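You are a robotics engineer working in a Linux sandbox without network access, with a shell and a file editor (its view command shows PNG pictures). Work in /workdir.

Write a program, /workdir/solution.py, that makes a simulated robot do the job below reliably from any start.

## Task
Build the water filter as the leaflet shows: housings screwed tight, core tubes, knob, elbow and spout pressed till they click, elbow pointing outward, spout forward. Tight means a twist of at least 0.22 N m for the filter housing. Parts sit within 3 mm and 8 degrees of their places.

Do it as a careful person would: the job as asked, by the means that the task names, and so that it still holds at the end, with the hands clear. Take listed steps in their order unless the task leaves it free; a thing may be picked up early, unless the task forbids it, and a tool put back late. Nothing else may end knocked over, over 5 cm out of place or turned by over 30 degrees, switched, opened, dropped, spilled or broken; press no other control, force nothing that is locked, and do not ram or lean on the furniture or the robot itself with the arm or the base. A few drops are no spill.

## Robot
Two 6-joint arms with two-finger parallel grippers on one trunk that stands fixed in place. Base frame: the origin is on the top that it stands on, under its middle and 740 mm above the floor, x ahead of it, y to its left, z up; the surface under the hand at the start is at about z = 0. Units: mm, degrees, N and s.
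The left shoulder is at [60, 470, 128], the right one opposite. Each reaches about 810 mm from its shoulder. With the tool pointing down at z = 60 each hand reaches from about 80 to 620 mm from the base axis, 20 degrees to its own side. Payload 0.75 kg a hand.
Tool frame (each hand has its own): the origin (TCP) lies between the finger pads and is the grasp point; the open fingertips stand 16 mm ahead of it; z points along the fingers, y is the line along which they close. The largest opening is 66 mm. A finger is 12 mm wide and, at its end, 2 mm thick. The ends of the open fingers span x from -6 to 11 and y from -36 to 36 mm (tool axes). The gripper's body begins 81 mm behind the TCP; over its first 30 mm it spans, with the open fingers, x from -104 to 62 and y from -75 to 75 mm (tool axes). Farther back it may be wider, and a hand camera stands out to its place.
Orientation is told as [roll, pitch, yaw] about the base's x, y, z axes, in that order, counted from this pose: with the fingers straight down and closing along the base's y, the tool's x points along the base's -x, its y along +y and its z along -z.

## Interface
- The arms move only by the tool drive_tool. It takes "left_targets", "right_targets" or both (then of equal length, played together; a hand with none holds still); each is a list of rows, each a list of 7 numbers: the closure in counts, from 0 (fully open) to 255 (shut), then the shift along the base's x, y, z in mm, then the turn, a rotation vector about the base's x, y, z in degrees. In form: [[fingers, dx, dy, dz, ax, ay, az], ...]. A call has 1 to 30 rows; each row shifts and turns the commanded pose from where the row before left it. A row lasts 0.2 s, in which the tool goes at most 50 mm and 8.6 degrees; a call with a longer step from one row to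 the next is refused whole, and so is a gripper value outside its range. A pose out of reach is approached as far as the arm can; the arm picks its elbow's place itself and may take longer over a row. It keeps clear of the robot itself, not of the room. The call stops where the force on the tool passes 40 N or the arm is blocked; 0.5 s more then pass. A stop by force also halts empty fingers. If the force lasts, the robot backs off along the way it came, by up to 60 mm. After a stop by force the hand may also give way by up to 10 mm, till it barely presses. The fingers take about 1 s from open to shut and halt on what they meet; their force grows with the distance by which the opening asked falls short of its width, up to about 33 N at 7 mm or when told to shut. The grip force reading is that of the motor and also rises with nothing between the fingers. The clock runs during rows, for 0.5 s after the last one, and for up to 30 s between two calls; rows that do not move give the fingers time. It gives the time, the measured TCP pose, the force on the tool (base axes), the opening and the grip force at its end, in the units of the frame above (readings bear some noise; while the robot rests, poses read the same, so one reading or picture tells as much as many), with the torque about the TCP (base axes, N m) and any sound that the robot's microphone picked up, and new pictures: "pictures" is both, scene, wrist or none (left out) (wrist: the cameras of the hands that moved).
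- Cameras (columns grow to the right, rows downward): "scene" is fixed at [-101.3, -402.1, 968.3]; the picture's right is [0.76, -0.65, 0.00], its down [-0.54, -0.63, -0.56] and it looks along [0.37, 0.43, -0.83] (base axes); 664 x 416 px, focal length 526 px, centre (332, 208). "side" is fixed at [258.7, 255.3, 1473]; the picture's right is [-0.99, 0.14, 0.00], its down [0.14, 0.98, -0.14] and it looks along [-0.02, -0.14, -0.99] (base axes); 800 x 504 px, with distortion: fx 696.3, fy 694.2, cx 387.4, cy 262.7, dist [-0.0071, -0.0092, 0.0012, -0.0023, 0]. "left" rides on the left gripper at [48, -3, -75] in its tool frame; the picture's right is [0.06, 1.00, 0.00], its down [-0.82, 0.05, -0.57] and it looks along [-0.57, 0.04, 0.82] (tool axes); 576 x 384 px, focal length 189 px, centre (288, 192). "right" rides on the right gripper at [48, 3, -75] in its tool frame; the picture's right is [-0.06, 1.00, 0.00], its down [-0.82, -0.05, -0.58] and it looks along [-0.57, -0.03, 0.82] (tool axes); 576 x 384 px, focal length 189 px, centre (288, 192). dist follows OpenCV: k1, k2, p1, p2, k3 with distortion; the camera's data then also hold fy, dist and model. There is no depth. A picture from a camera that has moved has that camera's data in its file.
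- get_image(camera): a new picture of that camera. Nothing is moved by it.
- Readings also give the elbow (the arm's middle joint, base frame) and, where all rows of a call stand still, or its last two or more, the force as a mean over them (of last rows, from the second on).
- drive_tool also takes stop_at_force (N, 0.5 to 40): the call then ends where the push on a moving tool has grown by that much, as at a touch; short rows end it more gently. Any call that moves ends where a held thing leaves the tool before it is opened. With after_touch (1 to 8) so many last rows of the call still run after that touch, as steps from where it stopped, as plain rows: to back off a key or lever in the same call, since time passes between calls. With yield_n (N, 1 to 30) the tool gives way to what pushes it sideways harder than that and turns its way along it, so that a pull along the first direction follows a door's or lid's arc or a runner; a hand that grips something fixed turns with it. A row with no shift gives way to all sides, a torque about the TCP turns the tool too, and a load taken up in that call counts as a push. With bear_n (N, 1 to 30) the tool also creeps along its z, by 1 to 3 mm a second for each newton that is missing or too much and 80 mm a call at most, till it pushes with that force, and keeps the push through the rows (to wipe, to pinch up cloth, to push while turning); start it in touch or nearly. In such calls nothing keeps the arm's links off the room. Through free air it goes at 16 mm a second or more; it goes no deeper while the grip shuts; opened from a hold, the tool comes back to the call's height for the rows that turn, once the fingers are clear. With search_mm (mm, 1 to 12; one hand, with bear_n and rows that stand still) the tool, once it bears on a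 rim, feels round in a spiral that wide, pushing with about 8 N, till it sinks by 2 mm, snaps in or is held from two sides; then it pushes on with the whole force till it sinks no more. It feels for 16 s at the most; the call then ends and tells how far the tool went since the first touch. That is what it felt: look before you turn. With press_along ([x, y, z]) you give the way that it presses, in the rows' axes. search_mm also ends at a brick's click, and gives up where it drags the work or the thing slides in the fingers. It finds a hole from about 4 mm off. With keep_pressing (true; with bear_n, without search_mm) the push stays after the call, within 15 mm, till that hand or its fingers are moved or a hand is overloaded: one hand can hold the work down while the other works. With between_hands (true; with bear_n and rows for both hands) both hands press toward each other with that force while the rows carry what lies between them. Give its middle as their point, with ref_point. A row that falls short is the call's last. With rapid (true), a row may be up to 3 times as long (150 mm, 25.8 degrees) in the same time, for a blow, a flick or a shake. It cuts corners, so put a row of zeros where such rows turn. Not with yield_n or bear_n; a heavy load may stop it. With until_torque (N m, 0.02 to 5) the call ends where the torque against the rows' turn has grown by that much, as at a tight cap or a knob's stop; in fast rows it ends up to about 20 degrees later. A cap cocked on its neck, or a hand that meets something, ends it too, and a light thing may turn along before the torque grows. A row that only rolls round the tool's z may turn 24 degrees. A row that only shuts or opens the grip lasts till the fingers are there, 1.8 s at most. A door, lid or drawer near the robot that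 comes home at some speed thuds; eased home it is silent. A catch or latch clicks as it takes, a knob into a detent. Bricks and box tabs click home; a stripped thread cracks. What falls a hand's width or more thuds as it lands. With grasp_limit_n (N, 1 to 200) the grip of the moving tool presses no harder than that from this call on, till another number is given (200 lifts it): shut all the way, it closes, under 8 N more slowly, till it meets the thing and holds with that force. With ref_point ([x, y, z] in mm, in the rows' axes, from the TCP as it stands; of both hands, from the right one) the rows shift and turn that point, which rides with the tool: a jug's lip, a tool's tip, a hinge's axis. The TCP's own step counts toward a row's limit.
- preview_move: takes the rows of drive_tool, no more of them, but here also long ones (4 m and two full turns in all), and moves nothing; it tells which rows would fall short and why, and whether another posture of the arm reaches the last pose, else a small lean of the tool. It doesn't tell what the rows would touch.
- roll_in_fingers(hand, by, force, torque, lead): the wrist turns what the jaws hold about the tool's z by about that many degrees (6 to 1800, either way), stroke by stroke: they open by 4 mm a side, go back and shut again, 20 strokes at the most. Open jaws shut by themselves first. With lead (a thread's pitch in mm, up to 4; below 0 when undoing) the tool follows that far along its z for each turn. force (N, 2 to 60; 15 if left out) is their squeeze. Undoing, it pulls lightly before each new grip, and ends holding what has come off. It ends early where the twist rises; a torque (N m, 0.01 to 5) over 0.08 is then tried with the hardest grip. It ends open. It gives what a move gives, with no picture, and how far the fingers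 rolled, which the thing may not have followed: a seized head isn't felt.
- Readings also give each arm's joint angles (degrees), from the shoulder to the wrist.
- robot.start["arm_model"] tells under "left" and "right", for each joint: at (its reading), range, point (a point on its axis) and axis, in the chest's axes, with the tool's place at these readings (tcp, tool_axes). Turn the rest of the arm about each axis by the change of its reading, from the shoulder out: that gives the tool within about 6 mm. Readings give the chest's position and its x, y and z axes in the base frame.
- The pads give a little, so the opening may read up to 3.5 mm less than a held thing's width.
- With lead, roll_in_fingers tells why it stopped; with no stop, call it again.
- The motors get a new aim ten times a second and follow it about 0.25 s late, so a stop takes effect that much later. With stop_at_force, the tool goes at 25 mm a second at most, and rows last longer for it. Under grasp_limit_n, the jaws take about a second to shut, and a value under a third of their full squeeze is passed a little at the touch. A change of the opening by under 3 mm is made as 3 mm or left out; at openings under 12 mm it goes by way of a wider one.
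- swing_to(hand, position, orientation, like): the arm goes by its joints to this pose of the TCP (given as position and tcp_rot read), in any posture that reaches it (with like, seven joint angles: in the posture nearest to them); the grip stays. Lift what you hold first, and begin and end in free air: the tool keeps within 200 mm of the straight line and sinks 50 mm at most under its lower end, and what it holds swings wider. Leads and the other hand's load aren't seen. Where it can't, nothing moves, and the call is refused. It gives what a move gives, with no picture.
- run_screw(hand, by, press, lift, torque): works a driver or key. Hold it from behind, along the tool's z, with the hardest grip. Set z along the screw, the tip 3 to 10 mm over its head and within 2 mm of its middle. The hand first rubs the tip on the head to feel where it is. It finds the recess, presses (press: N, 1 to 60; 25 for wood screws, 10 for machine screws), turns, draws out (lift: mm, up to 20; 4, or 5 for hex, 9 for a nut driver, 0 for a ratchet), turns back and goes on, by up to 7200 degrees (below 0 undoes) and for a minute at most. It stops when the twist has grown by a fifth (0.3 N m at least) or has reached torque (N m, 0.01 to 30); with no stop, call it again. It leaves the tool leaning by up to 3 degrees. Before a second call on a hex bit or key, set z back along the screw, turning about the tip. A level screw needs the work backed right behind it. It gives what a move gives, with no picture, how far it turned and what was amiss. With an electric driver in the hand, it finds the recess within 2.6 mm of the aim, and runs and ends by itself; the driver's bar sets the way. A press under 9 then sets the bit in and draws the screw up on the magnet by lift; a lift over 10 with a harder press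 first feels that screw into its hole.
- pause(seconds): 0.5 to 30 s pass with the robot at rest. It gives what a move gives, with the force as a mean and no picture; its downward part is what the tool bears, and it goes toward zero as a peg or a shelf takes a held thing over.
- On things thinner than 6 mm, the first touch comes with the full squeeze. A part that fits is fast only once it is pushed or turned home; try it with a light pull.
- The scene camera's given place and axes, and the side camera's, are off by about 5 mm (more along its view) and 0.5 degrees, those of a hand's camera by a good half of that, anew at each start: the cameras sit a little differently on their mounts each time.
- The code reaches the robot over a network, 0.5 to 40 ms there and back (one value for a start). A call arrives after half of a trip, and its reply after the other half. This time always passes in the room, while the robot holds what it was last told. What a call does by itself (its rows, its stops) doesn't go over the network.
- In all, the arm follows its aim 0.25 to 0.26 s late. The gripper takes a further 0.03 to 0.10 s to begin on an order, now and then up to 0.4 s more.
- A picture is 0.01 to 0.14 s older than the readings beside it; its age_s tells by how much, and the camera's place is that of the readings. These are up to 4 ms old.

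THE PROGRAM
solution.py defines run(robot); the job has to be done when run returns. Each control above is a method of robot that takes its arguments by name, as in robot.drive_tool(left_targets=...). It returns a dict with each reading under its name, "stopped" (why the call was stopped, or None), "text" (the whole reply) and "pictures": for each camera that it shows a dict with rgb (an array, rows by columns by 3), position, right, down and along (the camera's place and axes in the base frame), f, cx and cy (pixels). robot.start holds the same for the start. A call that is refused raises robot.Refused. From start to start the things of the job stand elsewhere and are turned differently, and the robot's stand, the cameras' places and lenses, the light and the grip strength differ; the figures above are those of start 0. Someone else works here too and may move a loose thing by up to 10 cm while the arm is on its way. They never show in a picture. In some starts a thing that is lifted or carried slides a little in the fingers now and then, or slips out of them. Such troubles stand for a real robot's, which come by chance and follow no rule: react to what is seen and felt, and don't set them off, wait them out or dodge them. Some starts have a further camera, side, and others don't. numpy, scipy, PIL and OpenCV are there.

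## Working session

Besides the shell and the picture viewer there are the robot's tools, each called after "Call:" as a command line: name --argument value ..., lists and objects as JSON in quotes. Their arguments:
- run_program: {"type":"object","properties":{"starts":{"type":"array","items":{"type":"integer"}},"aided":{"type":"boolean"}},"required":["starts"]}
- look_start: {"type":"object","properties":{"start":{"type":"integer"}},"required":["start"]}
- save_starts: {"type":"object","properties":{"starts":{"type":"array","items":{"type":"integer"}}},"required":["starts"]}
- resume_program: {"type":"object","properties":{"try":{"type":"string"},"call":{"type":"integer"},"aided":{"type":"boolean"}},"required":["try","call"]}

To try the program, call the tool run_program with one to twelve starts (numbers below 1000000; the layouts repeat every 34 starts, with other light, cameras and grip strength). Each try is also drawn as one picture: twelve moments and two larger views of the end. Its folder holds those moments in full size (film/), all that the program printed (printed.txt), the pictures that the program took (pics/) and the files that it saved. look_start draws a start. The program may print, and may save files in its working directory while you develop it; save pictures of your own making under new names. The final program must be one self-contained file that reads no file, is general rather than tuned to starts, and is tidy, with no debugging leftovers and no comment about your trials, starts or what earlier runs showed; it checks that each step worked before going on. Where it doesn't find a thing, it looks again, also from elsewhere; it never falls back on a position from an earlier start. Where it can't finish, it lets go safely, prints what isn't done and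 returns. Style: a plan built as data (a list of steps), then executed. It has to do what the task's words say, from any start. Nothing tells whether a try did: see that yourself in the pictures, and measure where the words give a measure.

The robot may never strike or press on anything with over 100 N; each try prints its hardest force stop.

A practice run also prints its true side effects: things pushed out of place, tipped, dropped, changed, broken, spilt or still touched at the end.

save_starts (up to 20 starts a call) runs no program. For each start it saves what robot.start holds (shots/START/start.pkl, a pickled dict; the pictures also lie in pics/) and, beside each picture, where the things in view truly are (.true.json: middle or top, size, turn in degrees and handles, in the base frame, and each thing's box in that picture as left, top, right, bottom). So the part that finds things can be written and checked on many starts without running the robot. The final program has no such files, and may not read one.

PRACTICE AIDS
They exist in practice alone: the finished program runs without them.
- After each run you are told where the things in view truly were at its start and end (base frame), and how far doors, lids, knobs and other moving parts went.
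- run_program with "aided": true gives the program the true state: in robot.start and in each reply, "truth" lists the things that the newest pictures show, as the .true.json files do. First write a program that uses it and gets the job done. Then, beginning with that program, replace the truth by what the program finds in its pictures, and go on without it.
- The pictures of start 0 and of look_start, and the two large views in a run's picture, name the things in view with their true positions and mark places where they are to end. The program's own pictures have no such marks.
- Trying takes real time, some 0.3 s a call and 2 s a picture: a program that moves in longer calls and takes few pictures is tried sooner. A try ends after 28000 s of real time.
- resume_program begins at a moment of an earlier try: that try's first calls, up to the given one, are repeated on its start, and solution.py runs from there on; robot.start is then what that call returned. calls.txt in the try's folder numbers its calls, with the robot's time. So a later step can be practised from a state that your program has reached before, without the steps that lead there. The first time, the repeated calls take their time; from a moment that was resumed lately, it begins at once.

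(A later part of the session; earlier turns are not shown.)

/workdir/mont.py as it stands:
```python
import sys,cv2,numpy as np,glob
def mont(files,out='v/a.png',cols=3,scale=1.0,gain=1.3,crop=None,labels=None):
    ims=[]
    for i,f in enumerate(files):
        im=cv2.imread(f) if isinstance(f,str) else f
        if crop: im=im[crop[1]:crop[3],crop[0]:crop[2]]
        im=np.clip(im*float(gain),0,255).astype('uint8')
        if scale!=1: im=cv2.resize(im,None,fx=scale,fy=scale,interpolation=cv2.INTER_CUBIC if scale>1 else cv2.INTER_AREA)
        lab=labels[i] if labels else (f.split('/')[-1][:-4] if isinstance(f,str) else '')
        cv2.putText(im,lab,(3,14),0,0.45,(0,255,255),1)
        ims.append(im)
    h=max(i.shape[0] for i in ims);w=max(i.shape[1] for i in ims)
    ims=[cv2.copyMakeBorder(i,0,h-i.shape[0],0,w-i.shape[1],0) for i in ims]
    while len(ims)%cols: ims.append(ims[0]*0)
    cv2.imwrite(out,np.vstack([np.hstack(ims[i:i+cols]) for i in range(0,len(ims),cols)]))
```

```bash
cd /workdir && cat src/job.py src/steps.py src/dev.py
```

```text
# ---------------------------------------------------------------- handling the parts

TAKE_RISE = 45.0


@dataclass
class Step:
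    """One part to fit. Heights are those of its lower end: where it meets its place, how far it goes freely, where it ends."""
    what: str
    kind: str
    place: tuple
    rim: float
    free: float
    seat: float
    fasten: str = "lay"
    pointing: float = 0.0
    over: float = 0.0

    @property
    def top(self):
        """The height above which the part is carried to its place."""
        return max(self.rim, self.over)

    def pose(self, height):
        return at(*self.place, height) @ spun(self.pointing)


class Handler(Workplace):
    """Takes parts up, follows them in the fingers and puts them down."""

    def __init__(self, robot):
        super().__init__(robot)
        self.last_seen = []
        for kind in KINDS.values():
            kind.grasps = Grasps(kind)

    def loose(self, name):
        return [part for part in self.parts if part.name == name and part.seat is None]

    def lose(self, part, point):
        """Note that a part has to be looked for, beginning near a point."""
        self.parts.remove(part)
        self.last_seen.append((part.kind, np.array(point)))

    def look_for(self, kind):
        """Find the parts that went astray, and a loose part of a kind if none is known."""
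        while self.last_seen:
            self.search_near(*self.last_seen.pop())
        if not self.loose(kind.name) and not self.search_table(kind):
            raise Failure(f"no {kind.name} is to be seen")

    def free_spots(self, part, radius, count):
        """Some places with room to put a part down, by turns near where it is and where both arms reach."""
        points = np.array([(x, y, 8.0) for x in range(135, 481, 15) for y in range(-345, 481, 15)])
        room = np.min([body.gap(points, radius + 60) for body in self.standing([part])], axis=0) - radius
        anchors, spots = [(2 * apply(part.T, part.centre) + self.base.T[:3, 3]) / 3, (250, 0, 0)], []
        while len(spots) < count and room.max() > 14:
            worth = np.where(room > 14, np.minimum(room, 50) - 0.2 * np.linalg.norm(points - anchors[len(spots) % 2], axis=1), -np.inf)
            spots.append(at(*points[worth.argmax(), :2]))
            room[np.linalg.norm(points - points[worth.argmax()], axis=1) < 50] = 0
        return spots

    def costs_at(self, part, T):
        """For each arm, the cost of each grasp of a part that rests at a pose."""
        return np.array([grasp_costs(arm, part.kind, T, approach_opening, TAKE_RISE, self.standing([part])) for arm in self.arms])

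    def standing_stopovers(self, part):
        """Poses in which a part could be stood on the table, each with the costs of its grasps there."""
        for spot in self.free_spots(part, part.solids[0].radius, 14) if part.kind.stands else ():
            costs = self.costs_at(part, at(0, 0, 1) @ spot)
            for turns in range(1 if part.kind.round else len(TURNS)):
                yield spot @ TURNS[turns], np.roll(costs, -turns, 2)

    def lying_stopovers(self, part):
        """The same for a part that is laid down as it lay, but elsewhere and turned."""
        middle = apply(part.T, part.centre)
        rest = at(-middle[0], -middle[1], -self.level(middle)) @ part.T
        for spot in self.free_spots(part, 0.85 * part.reach, 4) if part.T[2, 2] < 0.9 else ():
            for turning in TURNS[::2]:
                yield spot @ turning @ rest, self.costs_at(part, spot @ turning @ rest)

    def choose(self, step):
        """The easiest way to get a part of the step's kind to its place, or at least a stage nearer to it."""
        kind, parts = KINDS[step.kind], self.loose(step.kind)
        target, rise = self.base.T @ step.pose(step.free + 1), step.top - step.free + 12
        leave = np.array([grasp_costs(arm, kind, target, release_opening, rise, self.standing()) for arm in self.arms])
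        leave += np.array([[10.0 * (grip.tilts is ACROSS)] for grip, _ in kind.grasps.classes])
        ways = [Ways(self.arms, part, self.costs_at(part, part.T), leave) for part in parts]
        for enough, stopovers in ((5, self.standing_stopovers), (13, self.lying_stopovers)):
            if min(way.best().cost for way in ways) > enough:
                for way in ways:
                    way.widen(stopovers(way.part))
        best = min((way.best() for way in ways), key=lambda transfer: transfer.cost)
        if not np.isfinite(best.cost):
            raise Failure(f"there is no way to bring the {step.kind} to its place")
        trace("choose", step.what, best.arm.hand, best.cost, kind.grasps.classes[best.grasp[0]][0].height, kind.grasps.classes[best.grasp[0]][1], int(best.grasp[1]), best.part.T[:3, 3], None if best.stopover is None else best.stopover[:3, 2:].T.ravel())  # dbg
        return best

    def confirm(self, view, part, reach, least=0.45):
        """Refine a loose part's pose in a close view; false if it is not there."""
        kind, others, upright = part.kind, self.things([part]), part.T[2, 2] > 0.9
        if any(np.linalg.norm(part.T[:3, 3] - T[:3, 3]) < 6 for T in self.racked(kind)) and kind.name != "ring":
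            reach = min(reach, 4)
        shifts = np.linspace(-reach, reach, 2 * int(reach / 1.3) + 1)
        yaws = (0,) if kind.round and upright else (-8, -4, 0, 4, 8)
        guesses = [part.T, sweep([view], part, others, spread(part.T, shifts, shifts, yaws))]
        if upright and not kind.round and reach > 3:
            guesses += [guesses[1] @ spun(yaw) for yaw in range(20, 360, 20)]
        tried = [examine([view], part.moved(guess), others, (3, 3, 0.7, 0.3, 0.3, 6), (4, 2.5, 1.5, 1.5)) for guess in guesses]
        score, T = max(tried, key=lambda option: option[0])
        trace("confirm", part.name, score, difference(T, part.T, part.centre), np.sort([s for s, _ in tried])[::-1][:6])  # dbg
        if score < least * (0.75 if is_shiny(kind.solids[0]) else 1):
            return False
        part.T = T
        return True

    def holds(self, arm):
        return -4 < arm.width - arm.grip.width < 2

    def take(self, transfer):
        """Pick a part up; false if a close look shows that it has to be taken in another way."""
        arm, part, kind = transfer.arm, transfer.part, transfer.part.kind
        grip, tool = kind.grasps.classes[transfer.grasp[0]][0], kind.grasps.tools[transfer.grasp]
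        planned = part.T @ tool
        arm.open_to(approach_opening(grip))
        self.go(arm, backed_off(planned, part, 26), picture=True)
        if not self.confirm(self.view(arm.hand, arm.reply), part, 14):
            self.lose(part, apply(part.T, part.centre))
            return False
        change = difference(part.T @ tool, planned)
        if np.linalg.norm(change[:3]) > 6 or np.linalg.norm(change[3:]) > 10:
            return False
        above = backed_off(part.T @ tool, part, 5)
        arm.follow(arm.line(above) + arm.line(part.T @ tool, 10, above), picture=True)
        self.confirm(self.view(arm.hand, arm.reply), part, 3)
        arm.settle(part.T @ tool, across=1.3, height=1.2, lean=1.5, tries=3)
        arm.fingers(0)
        trace("gripped", arm.width, arm.reply[arm.hand + "_gripper_force"], difference(part.T @ tool, arm.T))  # dbg
        arm.part, arm.grip, arm.carried = part, grip, inv(arm.T) @ part.T
        arm.pinch = apply(tool, (PAD_X, 0, FINGERTIP - grip.depth))
        if not self.holds(arm):
            self.let_go(arm)
            raise Failure(f"the fingers missed the {part.name}")
        axis = arm.carried[:3, 2]
        arm.carried = nudged(arm.carried, np.r_[0, -apply(arm.carried, arm.pinch)[1], 0, np.degrees(np.cross(axis, axis * (1, 0, 1)))], arm.pinch)
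        arm.follow(arm.line(at(0, 0, 35) @ arm.T, 10), picture=True, free=False)
        self.see_held(arm, self.view(arm.hand, arm.reply))
        return True

    def see_held(self, arm, view):
        """Measure how a part sits in the fingers, where it may have slid or swung."""
        part, pivot, others = arm.part, arm.pinch, self.things()
        if not self.holds(arm):
            raise Failure(f"the {part.name} has slipped from the fingers")
        spin = 0.5 if part.kind.round and not arm.grip.aside else 4.0

        def fitted(carried, prior):
            return fit([view], part.moved(arm.T @ carried), others, prior, widths=(5, 3, 2, 1.5, 1.5),
                       place=lambda x: arm.T @ nudged(carried, x, pivot))

        firm = fitted(arm.carried, np.array([1.5, 0.7, 0.8, 2.0 if arm.grip.aside else 0.4, 0.6, spin]))
        slides = [arm.T @ nudged(arm.carried, np.array([x, 0, z, 0, swing, 0]), pivot)
                  for x in np.arange(-7.5, 8, 1.5) for z in np.arange(-9, 10, 1.5) for swing in range(-24, 25, 3)]
        guess = inv(arm.T) @ sweep([view], part.moved(firm[0]), others, np.array(slides))
        slid = fitted(guess, np.array([2.5, 0.7, 2.5, 3.0 if arm.grip.aside else 0.7, 4.0, spin]))
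        T, agreed, count = slid if slid[1] > 1.15 * firm[1] + 6 else firm
        trace("held", part.name, arm.width, "SLID" * (T is slid[0]), int(firm[1]), firm[2], difference(inv(arm.T) @ firm[0], arm.carried, pivot), int(slid[1]), slid[2], difference(inv(arm.T) @ slid[0], arm.carried, pivot))  # dbg
        arm.carried = inv(arm.T) @ T

    def best_turn(self, arm, target, rise):
        """The turn about its own axis with which a held part is most easily left at a pose."""
        turns = TURNS if arm.part.kind.round else TURNS[:1]
        costs = pose_costs(arm, target @ turns @ inv(arm.carried), release_opening(arm.grip), rise, self.standing())
        if not np.isfinite(costs.min()):
            raise Failure(f"the {arm.part.name} sits badly in the fingers")
        return turns[costs.argmin()]

    def put_down(self, arm, rest):
        """Put the held part on the table, in a pose in which it rests."""
        part, rest = arm.part, rest @ self.best_turn(arm, at(0, 0, 3) @ rest, TAKE_RISE)
        self.go(arm, at(0, 0, 20) @ rest @ inv(arm.carried), picture=True)
        self.see_held(arm, self.view(arm.hand, arm.reply))
        arm.follow(arm.line(at(0, 0, -4) @ rest @ inv(arm.carried), 4), free=False)
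        trace("stood", difference(arm.T @ arm.carried, rest))  # dbg
        self.let_go(arm)
        part.T = at(*difference(part.T, rest)[:2]) @ rest
        if not self.confirm(self.view(arm.hand, arm.reply), part, 8, 0.35):
            self.lose(part, part.T[:3, 3])

    def put_aside(self, arm):
        """Put the held part on whatever free spot suits the hand best."""
        part, options = arm.part, []
        part.T = arm.T @ arm.carried
        for rest in part.kind.rests:
            upright = rest[2, 2] > 0.9
            for spot in self.free_spots(part, part.solids[0].radius if upright else 0.85 * part.reach, 5):
                tools = at(0, 0, 3) @ spot @ TURNS @ rest @ (TURNS if part.kind.round and not upright else TURNS[:1])[:, None] @ inv(arm.carried)
                costs = pose_costs(arm, tools.reshape(-1, 4, 4), release_opening(arm.grip), TAKE_RISE, self.standing())
                options.append((costs.min() + 5 * (not upright), spot @ TURNS[costs.argmin() % len(TURNS)] @ rest))
        if not options:
            raise Failure(f"there is no room to put the {part.name} down")
        self.put_down(arm, min(options, key=lambda option: option[0])[1])

    def let_go(self, arm):
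        """Open the fingers and draw them off, with a picture of what they leave."""
        arm.relax()
        part, part.T = arm.part, arm.T @ arm.carried
        arm.fingers(release_opening(arm.grip))
        arm.part = None
        arm.follow(arm.line(backed_off(arm.T, part, 22), 12), picture=True)

    def fetch(self, step):
        """Get a part into a hand that can bring it to its place."""
        for _ in range(8):
            self.look_for(KINDS[step.kind])
            transfer = self.choose(step)
            if self.take(transfer):
                if transfer.stopover is None:
                    return transfer.arm
                self.put_down(transfer.arm, transfer.stopover)
        raise Failure(f"the {step.kind} could not be taken")


# ---------------------------------------------------------------- fitting the parts

PRESS_FORCES = (7, 12, 17, 22, 27)
SCREW_GRIP, STROKE, TIGHT, TIGHTEN_TO = 149.0, 240.0, 0.22, 0.36


class Job(Handler):
    """Fits the parts to the base, and checks each."""

    def see_base(self, arm, view):
        """The base's pose as an arm's camera shows it from where that arm is."""
        held = [arm.part.moved(arm.T @ arm.carried)] if arm.part else []
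        others, guess = self.things([self.base]) + held, self.base
        for wide in (False, True):
            if wide:
                shifts = np.arange(-20, 21, 2.0)
                guess = guess.moved(sweep([view], guess, others, spread(guess.T, shifts, shifts, np.arange(-8, 8.1, 1.0))))
            T, agreed, count = fit([view], guess, others, (4, 4, 2, 0.5, 0.5, 1.5), widths=(7, 4, 2.5, 1.5, 1.5))
            trace("base", int(agreed), count, difference(T, self.base.T))  # dbg
            if agreed > 0.55 * count:
                break
        else:
            return self.base.T
        self.base.T = at(*T[:2, 3]) @ spun(heading(T[:3, 0]))
        for part in self.parts:
            if part.seat is not None:
                part.T = self.base.T @ part.seat
        return T

    def bring(self, arm, step):
        """Carry the held part to just above its place. Returns the tool pose that would have its lower end at height 0."""
        turning = self.best_turn(arm, self.base.T @ step.pose(step.free + 2), step.top - step.free + 12)
        self.go(arm, self.base.T @ step.pose(step.top + 12) @ turning @ inv(arm.carried), picture=True)
        view = self.view(arm.hand, arm.reply)
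        self.see_held(arm, view)
        seen = self.see_base(arm, view)
        return at(*apply(seen, (*step.place, step.rim)) - step.rim * EZ) @ spun(heading(seen[:3, 0]) + step.pointing) @ turning @ inv(arm.carried)

    def enter(self, arm, step, level):
        """Lower the held part onto or into its place, feeling for it if need be. Returns the tool pose for height 0 anew."""
        tip = arm.carried[:3, 3]

        def off():
            return difference(arm.T, level, tip)

        for height in sorted({step.top, step.rim}, reverse=True):
            arm.follow(arm.line(at(0, 0, height + 3.5) @ level, 10), free=height == step.top)
            arm.settle(at(0, 0, height + 3) @ level, tip, across=0.7 if height == step.rim else 1.5, tries=3)
        arm.heard = ""
        arm.follow(arm.line(at(0, 0, step.rim - 6) @ level, 3), free=False)
        trace("enter", off(), arm.reply[arm.hand + "_contact_force"])  # dbg
        inside = max(step.rim - 3, (step.rim + step.free) / 2) if step.rim - step.free > 3.5 else np.inf
        for reach in (2.5, 4.0):
            if off()[2] > inside:
                arm.rub(tip, reach)
                trace("rubbed", reach, off(), arm.reply[arm.hand + "_contact_force"])  # dbg
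        if off()[2] > inside:
            raise Failure(f"the {step.kind} did not go into its place")
        level = at(*off()[:2]) @ level
        if step.free < step.rim - 6:
            arm.follow(arm.line(at(0, 0, step.free - 1.5) @ level, 8), free=False)
            trace("lowered", off(), arm.reply[arm.hand + "_contact_force"])  # dbg
        return level

    def press(self, arm, goal, point):
        """Press down ever harder until there is a click, or until the tool sinks past its goal."""
        for force in PRESS_FORCES:
            if "snap" in arm.heard or difference(arm.T, goal, point)[2] < -4:
                break
            try:
                arm.push(goal, -force * EZ, point)
            except Interrupted:
                break
            trace("pressed", force, difference(arm.T, goal, point), arm.reply[arm.hand + "_contact_force"], arm.heard)  # dbg
        return "snap" in arm.heard

    def see_fitted(self, arm, step, part):
        """How well the hand's last picture shows a part in its place, and how far off that place it is."""
        view = self.view(arm.hand, arm.reply)
        base, others = self.see_base(arm, view), self.things([part])
        tried = [examine([view], part.moved(base @ step.pose(height)), others, (1.5, 1.5, 3, 2, 2, 5), (5, 3, 2, 1.5))
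                 for height in np.linspace(step.seat, step.free, int((step.free - step.seat) / 6) + 2)]
        score, T = max(tried, key=lambda option: option[0])
        trace("FITTED", step.what, score, difference(inv(base) @ T, step.pose(step.seat)), np.array([s for s, _ in tried]))  # dbg
        return score, difference(inv(base) @ T, step.pose(step.seat))

    def screw(self, step, part):
        """Turn a housing down its thread, stroke by stroke, until it is tight."""
        tools, options = self.base.T @ step.pose(SCREW_GRIP) @ TURNS @ pose(TOOL_DOWN), []
        for arm in self.arms:
            costs, rolls = pose_costs(arm, tools, FULL_OPENING, 30, self.standing([part])), arm.kin.inverse(tools)[:, 5]
            options.append((np.minimum(costs, 50)[np.abs(rolls) < STROKE / 2].mean(), np.abs(rolls + STROKE / 2).argmin(), arm))
        _, first, arm = min(options, key=lambda option: option[0])
        trace("screw", arm.hand, [round(o[0], 2) for o in options], arm.kin.inverse(tools[first]))  # dbg
        arm.open_to(FULL_OPENING)
        self.go(arm, at(0, 0, 36) @ tools[first], picture=True)
        seen = self.see_base(arm, self.view(arm.hand, arm.reply))
        goal = pose(tools[first][:3, :3], apply(seen, (*step.place, SCREW_GRIP)))
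        for stroke in range(10):
            arm.follow(arm.line(goal, 10))
            arm.settle(goal, across=0.8, tries=3)
            arm.fingers(0)
            arm.push(arm.T, -5 * EZ, rows=2)
            trace("stroke", stroke, arm.width, difference(arm.T, goal), arm.reply[arm.hand + "_contact_force"], arm.twist())  # dbg
            turned = 0.0
            while turned < STROKE - 1 and arm.twist() < 0.6:
                by = 24 if arm.twist() < 0.2 else 6
                arm.roll(by, 8 if by > 6 else 2)
                turned += by
                trace("roll", turned, difference(arm.T, goal)[:5], arm.q[5], arm.reply[arm.hand + "_contact_force"], arm.twist(), arm.width)  # dbg
            tight = arm.twist() > 0.6
            arm.relax()
            arm.fingers(FULL_OPENING, picture=True)
            self.see_fitted(arm, step, part)
            if tight:
                break
            q = arm.q
            arm.follow(between(arm, q, arm.kin.inverse(goal)))
        arm.follow(arm.line(at(0, 0, 45) @ arm.T, 12), picture=True)
        return arm

    def install(self, arm, step):
        """Put the held part in its place, fasten it and check it."""
        part = arm.part
        level = self.enter(arm, step, self.bring(arm, step))
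        if step.fasten == "click" and not self.press(arm, at(0, 0, step.seat) @ level, arm.carried[:3, 3]):
            raise Failure(f"the {step.kind} did not click")
        self.let_go(arm)
        part.seat = step.pose(step.seat)
        self.see_fitted(arm, step, part)
        if step.fasten == "screw":
            self.see_fitted(self.screw(step, part), step, part)

    def recover(self, step):
        """After a trouble, note what the hands have lost and raise them clear."""
        for arm in self.arms:
            if np.linalg.norm(arm.T[:3, 3] - self.parking(arm)[:3, 3]) < 40:
                continue
            arm.relax()
            if arm.part and not self.holds(arm):
                self.lose(arm.part, arm.T[:3, 3])
                arm.part = None
            lowest = apply(arm.T, arm.carried[:3, 3] if arm.part else FINGERTIP * EZ)
            near = np.linalg.norm(lowest[:2] - apply(self.base.T, (*step.place, 0))[:2]) < 40
            rise = max(step.top + 12 - lowest[2], 10) if near else 30
            arm.follow(arm.line(at(0, 0, rise) @ arm.T, 10), free=False)

    def perform(self, step):
        """Do one step, with fresh tries after a trouble."""
        troubles = 0
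        while True:
            try:
                holder = next((arm for arm in self.arms if arm.part), None)
                if holder and troubles % 3 == 2:
                    self.put_aside(holder)
                    holder = None
                return self.install(holder or self.fetch(step), step)
            except (Failure, Interrupted, self.robot.Refused) as trouble:
                troubles += 1
                trace("TROUBLE", step.what, trouble); print("TROUBLE", _T["n"], step.what, str(trouble)[:90])  # dbg
                self.recover(step)
                if troubles == 4:
                    raise Failure(str(trouble))


# ---------------------------------------------------------------- the plan

CARTRIDGES = {"sediment": "white cartridge", "carbon": "black cartridge", "mineral": "green cartridge"}

PLAN = [
    *[Step(f"{name} seal ring", "ring", boss, BOSS_TOP, 44.5, BASE_TOP) for name, boss in BOSSES.items()],
    *[Step(f"{name} core tube", "tube", boss, BOSS_TOP, 31, BASE_TOP, "click") for name, boss in BOSSES.items()],
    *[Step(f"{name} cartridge", CARTRIDGES[name], boss, TUBE_TOP, BOSS_TOP, BOSS_TOP) for name, boss in BOSSES.items()],
    *[Step(f"{name} top disc", "disc", boss, TUBE_TOP, 115, 115) for name, boss in BOSSES.items()],
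    *[Step(f"{name} housing", "housing", boss, BOSS_TOP, 40.7, 34, "screw", over=TUBE_TOP) for name, boss in BOSSES.items()],
    Step("inlet strainer", "strainer", INLET, PORT_TOP, 51, BASE_TOP),
    Step("check valve", "valve", OUTLET, PORT_TOP, 51, BASE_TOP),
    Step("knob", "knob", PIN, PIN_TOP, 36.5, BASE_TOP, "click"),
    Step("elbow", "elbow", INLET, PORT_TOP, 52.5, 50.5, "click", pointing=180.0),
    Step("spout", "spout", OUTLET, PORT_TOP, 52.5, 50.5, "click", pointing=-90.0),
]


def run(robot):
    job = Job(robot)
    views = job.survey()
    job.find_furniture(views)
    job.find_parts(views, [step.kind for step in PLAN])
    for step in PLAN:
        try:
            job.perform(step)
        except Failure as trouble:
            print("not done:", step.what, trouble)
            for arm in job.arms:
                if arm.part:
                    job.put_aside(arm)
    job.park(job.arms)


import pickle, time, traceback
np.set_printoptions(precision=2, suppress=True, linewidth=220)
_T = {'lines': [], 'n': 0, 't0': time.time(), 'echo': False, 'cpu': time.process_time()}
def trace(*a):
    s = f"[{_T['n']}] " + ' '.join(f'{x:.2f}' if isinstance(x, (float, np.floating)) else str(x) for x in a)
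    _T['lines'].append(s)
    if _T['echo']: print(s)
class Rec:
    def __init__(s, robot):
        s.robot = robot; s.start = robot.start; s.Refused = robot.Refused; s.log = [('start', {}, s.strip(robot.start), time.time())]
    def strip(s, r):
        r = dict(r)
        if r.get('pictures'): r['pictures'] = {c: {k: v for k, v in p.items() if k != 'rgb'} for c, p in r['pictures'].items()}
        return r
    def __getattr__(s, n):
        f = getattr(s.robot, n)
        def g(**k):
            _T['n'] += 1
            try: r = f(**k)
            except s.Refused as e:
                s.log.append((n, k, {'refused': str(e)}, time.time())); raise
            s.log.append((n, k, s.strip(r), time.time())); return r
        return g
    def save(s):
        pickle.dump(s.log, open('log.pkl', 'wb')); open('trace.txt', 'w').write('\n'.join(_T['lines']) + '\n')
_plain_run = globals().get('run')
def main(robot): _plain_run(robot)
def run(robot):
    rec = Rec(robot)
    try: main(rec)
    except Exception: print(traceback.format_exc()[-900:]); trace(traceback.format_exc())
    finally:
        print('calls', _T['n'], 'real', int(time.time() - _T['t0']), 'cpu', int(time.process_time() - _T['cpu'])); rec.save()
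```

```bash
cd /workdir && cat src/find.py lab.py build.py rp.py sh.py tr.sh t9.py; ls runs runs/013* | head -60
```

```text
# ---------------------------------------------------------------- finding things

TABLE_AREA = ((-30.0, -470.0), (720.0, 660.0))
ALL_TURNS, HEIGHTS = range(0, 360, 12), (6.0, 16.0, 29.0, 48.0, 70.0, 116.0)


def tinged(colours):
    """Colours with their hue stressed over their brightness."""
    return 2.2 * colours - 1.2 * colours.mean(-1, keepdims=True)


class Overhead:
    """Plan views of an area, made from several views; at each height the things that end there show sharply."""

    def __init__(self, views, area=TABLE_AREA, step=2.5):
        self.views, self.step, self.layers, self.known = views, step, {}, []
        self.x, self.y = np.meshgrid(*(np.arange(a, b, step) for a, b in zip(*area)), indexing="ij")

    def layer(self, z):
        """Colour and smoothness of the plane at a height, and where it is seen at all."""
        if z not in self.layers:
            points = np.stack([self.x, self.y, z + 0 * self.x], -1).astype(np.float32)
            values, coarseness = [], []
            for view in self.views:
                local = (points - view.eye.astype(np.float32)) @ view.T[:3, :3].astype(np.float32)
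                pixels = view.pixels(local)
                grain = np.einsum("ijk,ijk->ij", local, local) / view.f / max(view.eye[2] - z, 1)
                values.append(cv2.remap(view.textured(), pixels.astype(np.float32), None, cv2.INTER_LINEAR))
                coarseness.append(np.where(view.sees(pixels) & (local[..., 2] > 20) & (grain < 6), grain, np.inf))
            best = np.argsort(coarseness, axis=0)[:5]
            seen = np.isfinite(np.take_along_axis(np.array(coarseness), best, 0))
            ranked = np.sort(np.where(seen[..., None], np.take_along_axis(np.array(values), best[..., None], 0), np.inf), axis=0)
            count = seen.sum(0)[None, ..., None]
            middle = (np.take_along_axis(ranked, np.maximum(count - 1, 0) // 2, 0) + np.take_along_axis(ranked, count // 2, 0))[0] / 2
            self.layers[z] = np.where(count[0] > 0, middle, 1).astype(np.float32), count[0, ..., 0] > 0
        return self.layers[z]

    def under(self, body, margin):
        """Where a body stands, or within a margin of it."""
        covered = np.zeros(self.x.shape, np.uint8)
        for solid in body.solids:
            corners = apply(body.T @ solid.frame, solid.outline(np.zeros(3), 6.0)[0])
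            if corners[:, 2].min() < 60:
                cells = np.rint((corners[:, :2] - (self.x[0, 0], self.y[0, 0])) / self.step).astype(np.int32)
                cv2.fillConvexPoly(covered, cv2.convexHull(cells[:, ::-1].copy()), 1)
        size = 2 * int(margin / self.step) + 1
        return cv2.dilate(covered, cv2.getStructuringElement(cv2.MORPH_ELLIPSE, (size, size))) > 0

    def explain(self, bodies):
        """From now on, take what looks like these bodies in their places for bare table."""
        self.known += [(self.under(body, 6), body.name) for body in bodies]

    def surroundings(self):
        """All wide areas that look unlike the table and are not yet explained."""
        colours = self.unexplained(HEIGHTS[0])[..., :3]
        grey = np.maximum(colours.mean(-1), 0.05)
        odd = ((grey < 0.62) | (np.ptp(colours, axis=-1) > 0.22 * grey)).astype(np.uint8)
        disc = cv2.getStructuringElement(cv2.MORPH_ELLIPSE, (int(75 / self.step) | 1,) * 2)
        return cv2.morphologyEx(cv2.blur(255 * odd, (int(30 / self.step),) * 2) // 150, cv2.MORPH_OPEN, disc)

    def explain_surroundings(self):
        """From now on, pass over the surroundings."""
        disc = cv2.getStructuringElement(cv2.MORPH_ELLIPSE, (int(36 / self.step) | 1,) * 2)
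        self.known.append((cv2.dilate(self.surroundings(), disc) > 0, "surroundings"))

    def unexplained(self, z):
        image = self.layer(z)[0].copy()
        hue = image[..., :3] / np.maximum(image[..., :3].mean(-1, keepdims=True), 0.05)
        for covered, name in self.known:
            if name == "rack":
                covered = covered & (np.linalg.norm(hue - np.divide(WOOD, np.mean(WOOD)), axis=-1) < 0.27)
            elif name == "base":
                covered = covered & (np.ptp(hue, axis=-1) < 0.6)
            image[covered] = 1
        return image


class Surroundings:
    """What lies round the work, such as trays and bins: a low obstacle of unknown shape."""

    T, centre, reach, height = np.eye(4), np.zeros(3), 2000.0, 45.0

    def __init__(self, overhead):
        self.corner, self.step = np.array([overhead.x[0, 0], overhead.y[0, 0]]), overhead.step
        self.distance = cv2.distanceTransform(1 - overhead.surroundings(), cv2.DIST_L2, 3) * overhead.step

    def gap(self, points, within=None):
        cells = np.clip(np.rint((points[:, :2] - self.corner) / self.step).astype(int), 0, np.array(self.distance.shape) - 1)
        return np.hypot(self.distance[cells[:, 0], cells[:, 1]], np.maximum(points[:, 2] - self.height, 0))


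def overlap(part, other):
    """Whether two parts would take up much the same room."""
    return np.mean(other.gap(apply(part.T, part_spheres(part)[:, :3])) < 1.5) > 0.2 or (
        part.kind is other.kind and np.linalg.norm(apply(part.T, part.centre) - apply(other.T, other.centre)) < 0.6 * part.reach)


def stencil(body, step):
    """A body's plan view with a margin of table: colours, weights, and the usual height of what shows."""
    half = int((np.hypot(*apply(body.T, body.centre)[:2]) + body.reach + 12) / step)
    x, y = np.meshgrid(*[(np.arange(-2 * half - 1, 2 * half + 1) + 0.5) * step / 2] * 2, indexing="ij")
    rays = np.c_[x.ravel(), y.ravel(), np.full(x.size, -5000.0)]
    depth, colours, who = cast([body], np.array([0, 0, 5000.0]), rays / np.linalg.norm(rays, axis=1, keepdims=True))
    size = (2 * half + 1,) * 2
    covered = (who == 0).reshape(x.shape).astype(np.float32)
    shade = 1 - 0.5 * (1 - covered) * cv2.GaussianBlur(covered, (0, 0), 10 / step)
    colours = cv2.GaussianBlur(colours.reshape(*x.shape, 3).astype(np.float32) * shade[..., None], (0, 0), 3 / step)
    inside = cv2.resize(covered, size, interpolation=cv2.INTER_AREA)
    weights = cv2.dilate(inside, cv2.getStructuringElement(cv2.MORPH_ELLIPSE, (11, 11) if is_shiny(body.solids[0]) else (7, 7)))
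    return cv2.resize(colours, size, interpolation=cv2.INTER_AREA), weights / weights.sum(), np.percentile(5000 - depth[who == 0], 60)


def candidates(overhead, body, turns, count):
    """The likeliest poses of a body that rests on a top as its own pose says, each with its likeness."""
    colours, weights, height = stencil(body, overhead.step)
    half, image = len(weights) // 2, overhead.unexplained(min(HEIGHTS, key=lambda z: abs(z - height)))
    if is_shiny(body.solids[0]):
        image, colours = image[..., 3:], np.maximum(4 * cv2.GaussianBlur(colours, (0, 0), 1.4)[..., :1] - 3, 0.7)
    else:
        image, colours = tinged(image[..., :3]), tinged(colours)
    usual = np.tensordot(weights, colours, 2)
    energy = np.sum(weights[..., None] * (colours - usual) ** 2)
    powers = np.dstack([image, np.sum(image ** 2, axis=-1)])
    best, yaws = np.full(overhead.x.shape, -np.inf), np.zeros(overhead.x.shape)
    for yaw in turns:
        turning = cv2.getRotationMatrix2D((half, half), yaw, 1)
        pattern = cv2.warpAffine(np.dstack([weights[..., None] * (colours - usual), weights]), turning, weights.shape)
        means = cv2.filter2D(powers, -1, pattern[..., -1] / pattern[..., -1].sum())
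        shared = sum(cv2.filter2D(image[..., c], -1, pattern[..., c]) for c in range(len(usual)))
        scatter = means[..., -1] + np.sum(0.3 * (means[..., :-1] - usual) ** 2 - means[..., :-1] ** 2, axis=-1)
        likeness = 2 * shared / (energy + scatter)
        yaws[likeness > best], best = yaw, np.maximum(best, likeness)
    found = []
    for _ in range(count):
        k = np.unravel_index(best.argmax(), best.shape)
        found.append((best[k], at(overhead.x[k], overhead.y[k]) @ spun(yaws[k]) @ body.T))
        best[np.hypot(overhead.x - overhead.x[k], overhead.y - overhead.y[k]) < max(0.5 * body.reach, 12)] = -np.inf
    return found


def sweep(views, body, others, poses):
    """Of many poses near the body's own, the one whose edges the views bear out best."""
    sets = [Edges(view.blurred(1.2), body, others, 4, stride=1.5) for view in views]
    support = [sum(len(edges) * edges.support(some) for edges in sets) for some in np.array_split(poses, len(poses) // 1000 + 1)]
    return poses[np.concatenate(support).argmax()]


def spread(T, xs, ys, yaws=(0,)):
    """A pose shifted over a grid, and turned about its own upright."""
    turned = [pose(turn(EZ, yaw) @ T[:3, :3], T[:3, 3]) for yaw in yaws]
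    shifts = np.zeros((len(xs) * len(ys), 1, 4, 4))
    shifts[:, 0, :2, 3] = list(itertools.product(xs, ys))
    return (shifts + turned).reshape(-1, 4, 4)


def nearest_views(views, body, count):
    """The views that show a body largest."""
    middle, ranked = apply(body.T, body.centre), []
    around = middle + 0.6 * body.reach * np.vstack([np.zeros(3), np.eye(3), -np.eye(3)])
    for view in views:
        share = np.mean(view.sees(view.project(around)))
        if share > 0.5 and (middle - view.eye) @ view.T[:3, 2] > 20:
            ranked.append((np.linalg.norm(middle - view.eye) / view.f / share ** 2, len(ranked), view))
    return [view for _, _, view in sorted(ranked)[:count]]


def hue_miss(views, body, others):
    """How far the hue that the views show on a body is from its own."""
    misses = []
    for view in views:
        middle = apply(body.T, body.centre)
        steps = np.linspace(-1, 1, 15) * view.f * body.reach / np.linalg.norm(middle - view.eye)
        pixels = view.project(middle) + np.array(list(itertools.product(steps, steps)))
        pixels = pixels[view.sees(pixels)]
        _, expected, who = cast([body, *others], view.eye, view.rays(pixels))
        seen, expected = view.colours(pixels[who == 0]) + 0.15, expected[who == 0] + 0.15
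        misses += list(np.linalg.norm(seen / seen.mean(1, keepdims=True) - expected / expected.mean(1, keepdims=True), axis=1))
    return np.median(misses) if misses else 1.0


def examine(views, body, others, prior=(4, 4, 0.7, 0.3, 0.3, 6), widths=(4, 2.5, 2)):
    """Fit a guessed pose to the views that show it best. Returns how well they bear it out (0 to 1), and the pose."""
    views = nearest_views(views, body, 4)
    T, agreed, count = fit(views, body, others, prior, widths=widths, slack=1.3)
    return agreed / (count + 12) * np.clip(2 - hue_miss(views, body.moved(T), others) / 0.25, 0, 1), T
"""offline: exec(open('lab.py').read())"""
import build,sys,os,json,glob
exec(compile(build.source(),'built','exec'))
open('built','w').write(build.source())
exec(open('src/dv.py').read())
from truth import things
def shot(s): return pickle.load(open(f'shots/{s}/start.pkl','rb'))
def rundir(r):
    if isinstance(r,int): r=f'{r:03d}'
    g=sorted(glob.glob(f'runs/{r}*')); return g[0]
class Done(BaseException): pass
class Replay:
    class Refused(Exception): pass
    def __init__(s,d,upto=10**9):
        s.d=d;s.L=pickle.load(open(d+'/log.pkl','rb'));s.i=0;s.upto=upto;s.files={}
        F={}
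        for f in sorted(glob.glob(d+'/pics/*.png'),key=lambda f:int(os.path.basename(f).split('_')[0])): F.setdefault(os.path.basename(f)[:-4].split('_')[1],[]).append(f)
        for i,(n,k,r,t) in enumerate(s.L):
            for c in (r.get('pictures') or {}): s.files[i,c]=F[c].pop(0)
        s.start=s.get(0)
    def get(s,i):
        r=dict(s.L[i][2])
        if r.get('pictures'): r['pictures']={c:{**p,'rgb':cv2.imread(s.files[i,c])[:,:,::-1]} for c,p in r['pictures'].items()}
        return r
    def __getattr__(s,n):
        def g(**k):
            s.i+=1;_T['n']=s.i
            if s.i>=len(s.L) or s.i>s.upto: raise Done()
            if s.L[s.i][0]!=n: print('DIVERGED',s.i,n,s.L[s.i][0]); raise Done()
            if 'refused' in s.L[s.i][2]: raise s.Refused(s.L[s.i][2]['refused'])
            return s.get(s.i)
        return g
def rgb8(im,gain=150): return np.clip(np.nan_to_num(im[:,:,::-1])*gain,0,255).astype('uint8')
def zoom(v,p,r_mm,bodies=(),others=(),size=260,gain=140):
    p=np.array(p,float);uv=v.project(p);r=v.f/max(apply(inv(v.T),p)[2],20)*r_mm;k=size/2/r
    im=np.clip(cv2.warpAffine(v.image[:,:,::-1]*(0.6+.4*v.usable[...,None]).astype('f4'),np.array([[k,0,size/2-uv[0]*k],[0,k,size/2-uv[1]*k]]),(size,size),flags=cv2.INTER_CUBIC)*gain,0,255).astype('uint8')
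    for b in bodies:
        e=Edges(v,b,[o for o in list(bodies)+list(others) if o is not b])
        if not len(e): continue
        e.match(b.T,1.5);ok=(e.weight>.2)&(abs(e.misses(b.T))<1.2)
        for q,o in zip((v.project(apply(b.T,e.points))-uv)*k+size/2,ok): cv2.circle(im,(int(q[0]*8),int(q[1]*8)),7,(0,255,0) if o else (0,0,255),-1,cv2.LINE_AA,3)
    return im
def jobfor(s):
    j=Job(Replay(rundir(SURV[s])));j.surroundings=Surroundings.__new__(Surroundings);P,j.base.T,j.rack.T,j.leaflet.T,j.surroundings.__dict__=pickle.load(open(f'v/found{s}.pkl','rb'));j.parts=[Part(KINDS[n],T) for n,T in P];return j
def surveyed(run):
    f=f'v/sv_{run}.pkl'
    j=Job(Replay(rundir(run)));V=j.survey()
    return j,V
SURV={0:'010_start0',6:'010_start6',10:'010_start10',13:'010_start13',18:'010_start18',23:'010_start23',27:'010_start27',30:'010_start30',2:'012_start2',9:'012_start9'}
"""python build.py [extra modules] : dev build;  python build.py final : tidy build"""
import sys,os,re
CORE=[m for m in 'head kin shapes parts view arm plan sight find place job steps'.split() if os.path.exists(f'src/{m}.py')]
def source(extra=(),final=False):
    mods=CORE+([] if final else ['dev'])+list(extra)
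    txt=''.join(open(m if m.endswith('.py') else f'src/{m}.py').read() for m in mods)
    if final: txt=''.join(l for l in txt.splitlines(True) if not l.rstrip().endswith('# dbg'))
    return txt
if __name__=='__main__':
    final=sys.argv[1:]==['final']
    txt=source([] if final else sys.argv[1:],final); compile(txt,'solution.py','exec')
    open('solution.py','w').write(txt); print(len(txt.splitlines()),'lines')
"""python rp.py rundir xN.py : replay offline"""
exec(open('lab.py').read())
if len(sys.argv)>2: exec(open(sys.argv[2]).read())
_T['echo']=True
try: main(Replay(rundir(sys.argv[1])))
except Done: pass
"""python sh.py run call,call,... [cols] [scale] [crop]"""
exec(open('lab.py').read())
R=Replay(rundir(sys.argv[1]));calls=[int(c) for c in sys.argv[2].split(',')]
F=[(i,f) for c in calls for (i,cam),f in R.files.items() if i==c]
crop=eval(sys.argv[5]) if len(sys.argv)>5 else None
ims=[cv2.imread(f) for i,f in F];ims=[np.clip(im*(150/np.percentile(im,70)),0,255).astype('uint8') for im in ims]
mont(ims,labels=[str(i) for i,f in F],cols=int(sys.argv[3]) if len(sys.argv)>3 else 4,scale=float(sys.argv[4]) if len(sys.argv)>4 else 1,gain=1,crop=crop)
#!/bin/bash
# tr.sh run [from] [to] [width]
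grep -v -E "sighting|calibrated|discover|mount|\] turn |\] rack " runs/$1/trace.txt | awk -v a=${2:-0} -v b=${3:-99999} -F'[][]' '$2>=a && $2<=b' | sed -E 's/  +/ /g; s/\[ /[/g' | cut -c1-${4:-330}
exec(open('lab.py').read())
for s in map(int,sys.argv[1:]):
    j=jobfor(s);out=[];t0=time.time()
    for st in PLAN:
        try:
            o=st.kind[:3]+':'
            for n in range(4):
                if not j.loose(st.kind): raise Failure()
                tr=j.choose(st);g,t=tr.part.kind.grasps.classes[tr.grasp[0]];o+=f"{tr.arm.hand[0]}{tr.cost:.1f}/{t}"
                if tr.stopover is None: break
                tr.part.T=tr.stopover;o+='>' if tr.stopover[2,2]>.9 else '~'
            tr.part.seat=st.pose(st.seat);tr.part.T=j.base.T@tr.part.seat;out.append(o)
        except Failure:
            out.append(o+'X')
            for p in j.loose(st.kind)[:1]: p.seat=st.pose(st.seat);p.T=j.base.T@p.seat
    print(s,round(time.time()-t0),' '.join(out),flush=True)
runs:
003_start0
004_start0
004_start1
005_start24
006_start0
006_start24
006_start26
006_start9
007_start24
008_start0
008_start24
008_start9
009_start0
009_start24
010_start0
010_start10
010_start13
010_start18
010_start23
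010_start27
010_start30
010_start6
011_start0
011_start18
011_start6
012_start0
012_start10
012_start18
012_start2
012_start6
012_start9
013_start0
013_start10
013_start13
013_start23
013_start30
013_start6

runs/013_start0:
calls.txt
film
film.png
log.pkl
pics
printed.txt
solution.py
trace.txt

runs/013_start10:
calls.txt
film
film.png
log.pkl
pics
printed.txt
solution.py
trace.txt

runs/013_start13:
```

```bash
cd /workdir && cat src/dv.py && grep -h -E "confirm" runs/013_*/trace.txt | awk '{n=$3; if ($4=="cartridge") {s=$5} else {s=$4}; a[n]=a[n]" "s} END {for (k in a) print k, a[k]}' | cut -c1-900
```

```text
import json,glob,sys,os
from mont import mont
np.set_printoptions(precision=2,suppress=True,linewidth=200)
def loadpic(f):
    d=json.load(open(f[:-4]+'.json')); d['rgb']=cv2.imread(f)[:,:,::-1]; return d
def draw(view,bodies,k=2,gain=150,crop=None,others=(),match=False):
    im=np.clip(cv2.resize(view.image[:,:,::-1],None,fx=k,fy=k,interpolation=cv2.INTER_CUBIC)*gain,0,255).astype('uint8')
    for b in bodies:
        e=Edges(view,b,[o for o in list(bodies)+list(others) if o is not b])
        uv=view.project(apply(b.T,e.points))
        e.match(b.T,1.5); ok=(e.weight>0.2)&(np.abs(e.misses(b.T))<1) if len(e) else []
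        for p,o in zip(uv,ok):
            cv2.circle(im,(int((p[0]+.5)*k*8-4),int((p[1]+.5)*k*8-4)),5,(0,255,0) if o else (0,0,255),-1,cv2.LINE_AA,3)
    if crop: im=im[int(max(0,crop[1])*k):int(crop[3]*k),int(max(0,crop[0])*k):int(crop[2]*k)].copy()
    return im
def render(view,bodies):
    h,w=view.usable.shape; U,V=np.meshgrid(np.arange(w),np.arange(h))
    d,c,who=cast(bodies,view.eye,view.rays(np.c_[U.ravel(),V.ravel()].astype(float)))
    return c.reshape(h,w,3),who.reshape(h,w)
def remap_points(e,S0,S1):
    P=e.points.copy()
    for i in np.unique(e.owner):
        m=e.owner==i;a,b=S0[i],S1[i];p=apply(a.back,P[m])
        if isinstance(a,Box): p=b.low+(p-a.low)/(a.high-a.low)*(b.high-b.low)
        else:
            r=np.hypot(p[:,0],p[:,1]);outer=abs(r-a.radius)<1e-3
            p[:,:2]*=np.where(outer,b.radius,b.bore)[:,None]/r[:,None]
            p[:,2]=b.z0+(p[:,2]-a.z0)/(a.z1-a.z0)*(b.z1-b.z0)
        P[m]=apply(b.frame,p)
    return P
def geofit(make,G,free,obs,prior6,widths=(5,4,3,3,2,2,1.5,1.5),gs=3,others=lambda i:[]):
    """obs: list of [view, T]; refines G and the T's"""
    G=dict(G)
    for w in widths:
        S0=make(G);E=[Edges(v,Body('x',S0,T),others(i)) for i,(v,T) in enumerate(obs)]
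        for e,(v,T) in zip(E,obs): e.match(T,w)
        n=len(free);N=sum(len(e) for e in E);J=np.zeros((N,n+6*len(obs)));r=np.zeros(N);o=0
        Sd=[make({**G,k:G[k]+.01}) for k in free];c=Body('x',S0).centre
        for i,(e,(v,T)) in enumerate(zip(E,obs)):
            s=slice(o,o+len(e));o+=len(e);r[s]=e.misses(T);P0=e.points
            for k in range(n):
                e.points=remap_points(e,S0,Sd[k]);J[s,k]=(e.misses(T)-r[s])/.01;e.points=P0
            for k in range(6): J[s,n+6*i+k]=(e.misses(nudged(T,np.eye(6)[k]*.01,c))-r[s])/.01
        W=np.concatenate([e.weight for e in E]);x=np.zeros(J.shape[1]);K=np.diag(1/np.r_[[gs]*n,list(prior6)*len(obs)]**2.)
        for _ in range(5):
            rr=r+J@x;ww=W/(1+(rr/(.6*w))**2)**2;H=(J.T*ww)@J+K;x-=np.linalg.solve(H,J.T@(ww*rr)+K@x)
        for k,d in zip(free,x): G[k]+=d
        for i,ob in enumerate(obs): ob[1]=nudged(ob[1],x[n+6*i:n+6*i+6],c)
    sd=np.sqrt(np.diag(np.linalg.inv(H)))[:n]*.5
    print('rms',np.sqrt(np.sum(ww*rr**2)/ww.sum()).round(2),' '.join(f'{k}={G[k]:.2f}({s:.2f})' for k,s in zip(free,sd)))
    return G
strainer  0.62 0.48 0.73 0.75 0.76 0.61 0.74 0.00 0.00 0.00 0.00 0.00 0.30 0.28 0.63 0.67 0.68 0.52 0.60 0.75 0.73
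white  0.66 0.69 0.71 0.73 0.68 0.72 0.62 0.65
ring  0.00 0.63 0.00 0.64 0.00 0.72 0.00 0.54 0.45 0.60 0.51 0.48 0.00 0.54 0.00 0.55 0.45 0.53 0.49 0.47 0.00 0.51 0.49 0.47 0.53 0.00 0.56 0.00 0.62 0.59 0.00 0.60 0.56 0.64 0.00 0.70 0.00 0.00 0.66 0.66
spout  0.00 0.00 0.00 0.00 0.00 0.00 0.00 0.00 0.00 0.57 0.00 0.00 0.31 0.27 0.00 0.00 0.00 0.33 0.32 0.00 0.00 0.00 0.00 0.00 0.00 0.00 0.00 0.00 0.58 0.58 0.38 0.61 0.62 0.57 0.74 0.77 0.14
tube  0.63 0.70 0.68 0.68 0.77 0.76 0.58 0.71 0.72 0.70 0.64 0.73 0.62 0.63 0.62 0.67 0.65 0.65 0.33 0.64 0.73 0.60 0.63 0.55 0.66 0.70 0.74 0.66 0.69
knob  0.83 0.84 0.69 0.68 0.70 0.69 0.70 0.74 0.73
elbow  0.60 0.58 0.66 0.68 0.68 0.51 0.51
disc  0.74 0.73 0.74 0.73 0.80 0.76 0.68 0.60 0.75 0.74 0.79 0.78 0.00 0.32 0.31 0.34 0.33 0.29 0.32 0.30 0.32 0.33 0.30 0.31 0.31 0.30 0.32 0.34 0.33 0.34 0.31 0.30 0.32 0.32 0.27 0.31 0.31 0.34 0.32 0.36 0.29 0.35 0.31 0.30 0.30 0.32 0.33 0.26 0.30 0.34 0.30 0.33 0.34 0.32 0.29 0.29 0.32 0.32 0.30 0.31 0.30 0.28 0.30 0.27 0.33 0.32 0.29 0.30 0.30 0.37 0.32 0.33 0.30 0.33 0.35 0.34 0.66 0.64 0.72 0.68 0.70 0.69 0.70 0.66
valve  0.75 0.80 0.81 0.83 0.72 0.67 0.64 0.79 0.73
black  0.81 0.82 0.81 0.75 0.84 0.78 0.81 0.81
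housing  0.53 0.46 0.56 0.46 0.48 0.52 0.48 0.47 0.37 0.45 0.48 0.44 0.39 0.61 0.48 0.55 0.60 0.69 0.53 0.52 0.65 0.59 0.58 0.65 0.67 0.53 0.50 0.47 0.61 0.57 0.68 0.63 0.71 0.60 0.47 0.45 0.62 0.65 0.66 0.65 0.63 0.60 0.52 0.52 0.35 0.40 0.33 0.47 0.44 0.55 0.60 0.61 0.61 0.59 0.60 0.62 0.59 0.41 0.46 0.43 0.43 0.45 0.52 0.51 0.46 0.53 0.62 0.52 0.55 0.47 0.66 0.46 0.48
green  0.79 0.74 0.02 0.76 0.78 0.81 0.73 0.75 0.74
```

```bash
cd /workdir && for s in 0 13; do grep -n -E "choose|confirm" runs/013_start$s/trace.txt | grep -B1 -E "confirm [a-z ]+ 0\.[0-3]" | sed -E 's/  +/ /g; s/\[ /[/g' | cut -c1-200 | awk 'NR<=12 || NR%9==0'; done; python sh.py 013_start13 150,547 2 1
```

```text
45:[28] choose sediment seal ring left 2.17 3.50 0 6 [292.96 373.99 17.05] None
46:[30] confirm ring 0.00 [0. 0. 0. 0. 0. 0.] [0. 0.]
--
49:[33] confirm ring 0.63 [0.93 0.39 -0.58 -0.05 0.08 -0.11] [0.63 0.63]
50:[34] confirm ring 0.00 [0. 0. 0. 0. 0. 0.] [0. 0.]
--
65:[47] confirm ring 0.64 [0.16 0.84 -0.08 0.04 0.04 0.11] [0.64 0.64]
66:[48] confirm ring 0.00 [0. 0. 0. 0. 0. 0.] [0. 0.]
--
77:[57] confirm ring 0.72 [0.71 0.18 -0.1 0. 0.02 -0. ] [0.72 0.72]
78:[58] confirm ring 0.00 [0. 0. 0. 0. 0. 0.] [0. 0.]
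--
--
761:[754] choose spout left 11.44 45 -45 6 [380.16 220.49 20.55] [0. 0. 1. 165. 60. 0.]
777:[774] confirm spout 0.00 [0. 0. 0. 0. 0. 0.] [0. 0.]
796:[792] confirm spout 0.27 [-14.53 -14.35 -0.52 -0.1 0.05 -0.75] [0.27 0. ]
819:[817] choose spout left 10.01 45 -45 18 [381.02 216.98 19.13] [0. 0. 1. 165. 60. 0.]
840:[838] confirm spout 0.00 [0. 0. 0. 0. 0. 0.] [0. 0.]
863:[863] choose spout left 11.14 45 -45 6 [378.32 221.78 25.91] [0. 0. 1. 165. 60. 0.]
46:[30] confirm ring 0.54 [0.55 1.06 0.9 0.17 -0.02 -0.48] [0.54 0.54]
47:[31] confirm ring 0.00 [0. 0. 0. 0. 0. 0.] [0. 0.]
--
181:[145] choose sediment top disc left 0.18 11 0 0 [521.39 437.82 2.52] None
182:[147] confirm disc 0.00 [0. 0. 0. 0. 0. 0.] [0. 0.]
184:[149] choose sediment top disc left 0.18 11 0 0 [599.11 475.23 0.03] None
185:[150] confirm disc 0.32 [-3.01 1.24 0.73 -0. 0.06 0.03] [0.32 0.32]
187:[152] choose sediment top disc left 0.18 11 0 0 [599.33 474.6 0.03] None
188:[153] confirm disc 0.31 [-3.11 2.3 0.54 -0.02 0.04 -0.04] [0.31 0.29]
190:[155] choose sediment top disc left 0.18 11 0 0 [598.99 474.7 -0.02] None
191:[156] confirm disc 0.34 [-2.76 1.76 0.68 0.01 0.05 0.09] [0.34 0.34]
193:[158] choose sediment top disc left 0.18 11 0 0 [599.2 474.73 -0.01] None
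202:[167] choose sediment top disc left 0.18 11 0 0 [598.96 474.75 0.02] None
216:[182] confirm disc 0.31 [-3.18 1.77 0.47 0. 0.03 -0.01] [0.31 0.28]
231:[198] choose sediment top disc left 0.18 11 0 0 [598.68 474.98 -0. ] None
244:[211] confirm disc 0.32 [-3. 1.97 0.61 -0.01 0.07 0.03] [0.32 0.32]
259:[227] choose sediment top disc left 0.18 11 0 0 [596.9 474.53 0. ] None
272:[240] confirm disc 0.35 [-3.03 1.89 0.69 -0.01 0.07 -0.01] [0.35 0.33]
287:[256] choose carbon top disc left 0.18 11 0 0 [596.05 474.72 -0.03] None
300:[269] confirm disc 0.30 [-3.16 1.72 0.67 0. 0.07 0.04] [0.3 0.29]
315:[285] choose carbon top disc left 0.18 11 0 0 [596.02 474.24 -0.04] None
328:[298] confirm disc 0.31 [-2.98 1.55 0.8 -0. 0.08 0.02] [0.31 0.3 ]
343:[314] choose carbon top disc left 0.18 11 0 0 [596.15 474.83 0.01] None
357:[329] confirm disc 0.30 [-3.13 2.1 0.49 -0. 0.03 -0.03] [0.3 0.15]
371:[343] choose carbon top disc left 0.18 11 0 0 [596.39 474.87 0.01] None
--
548:[538] confirm strainer 0.00 [0. 0. 0. 0. 0. 0.] [0. 0.]
```

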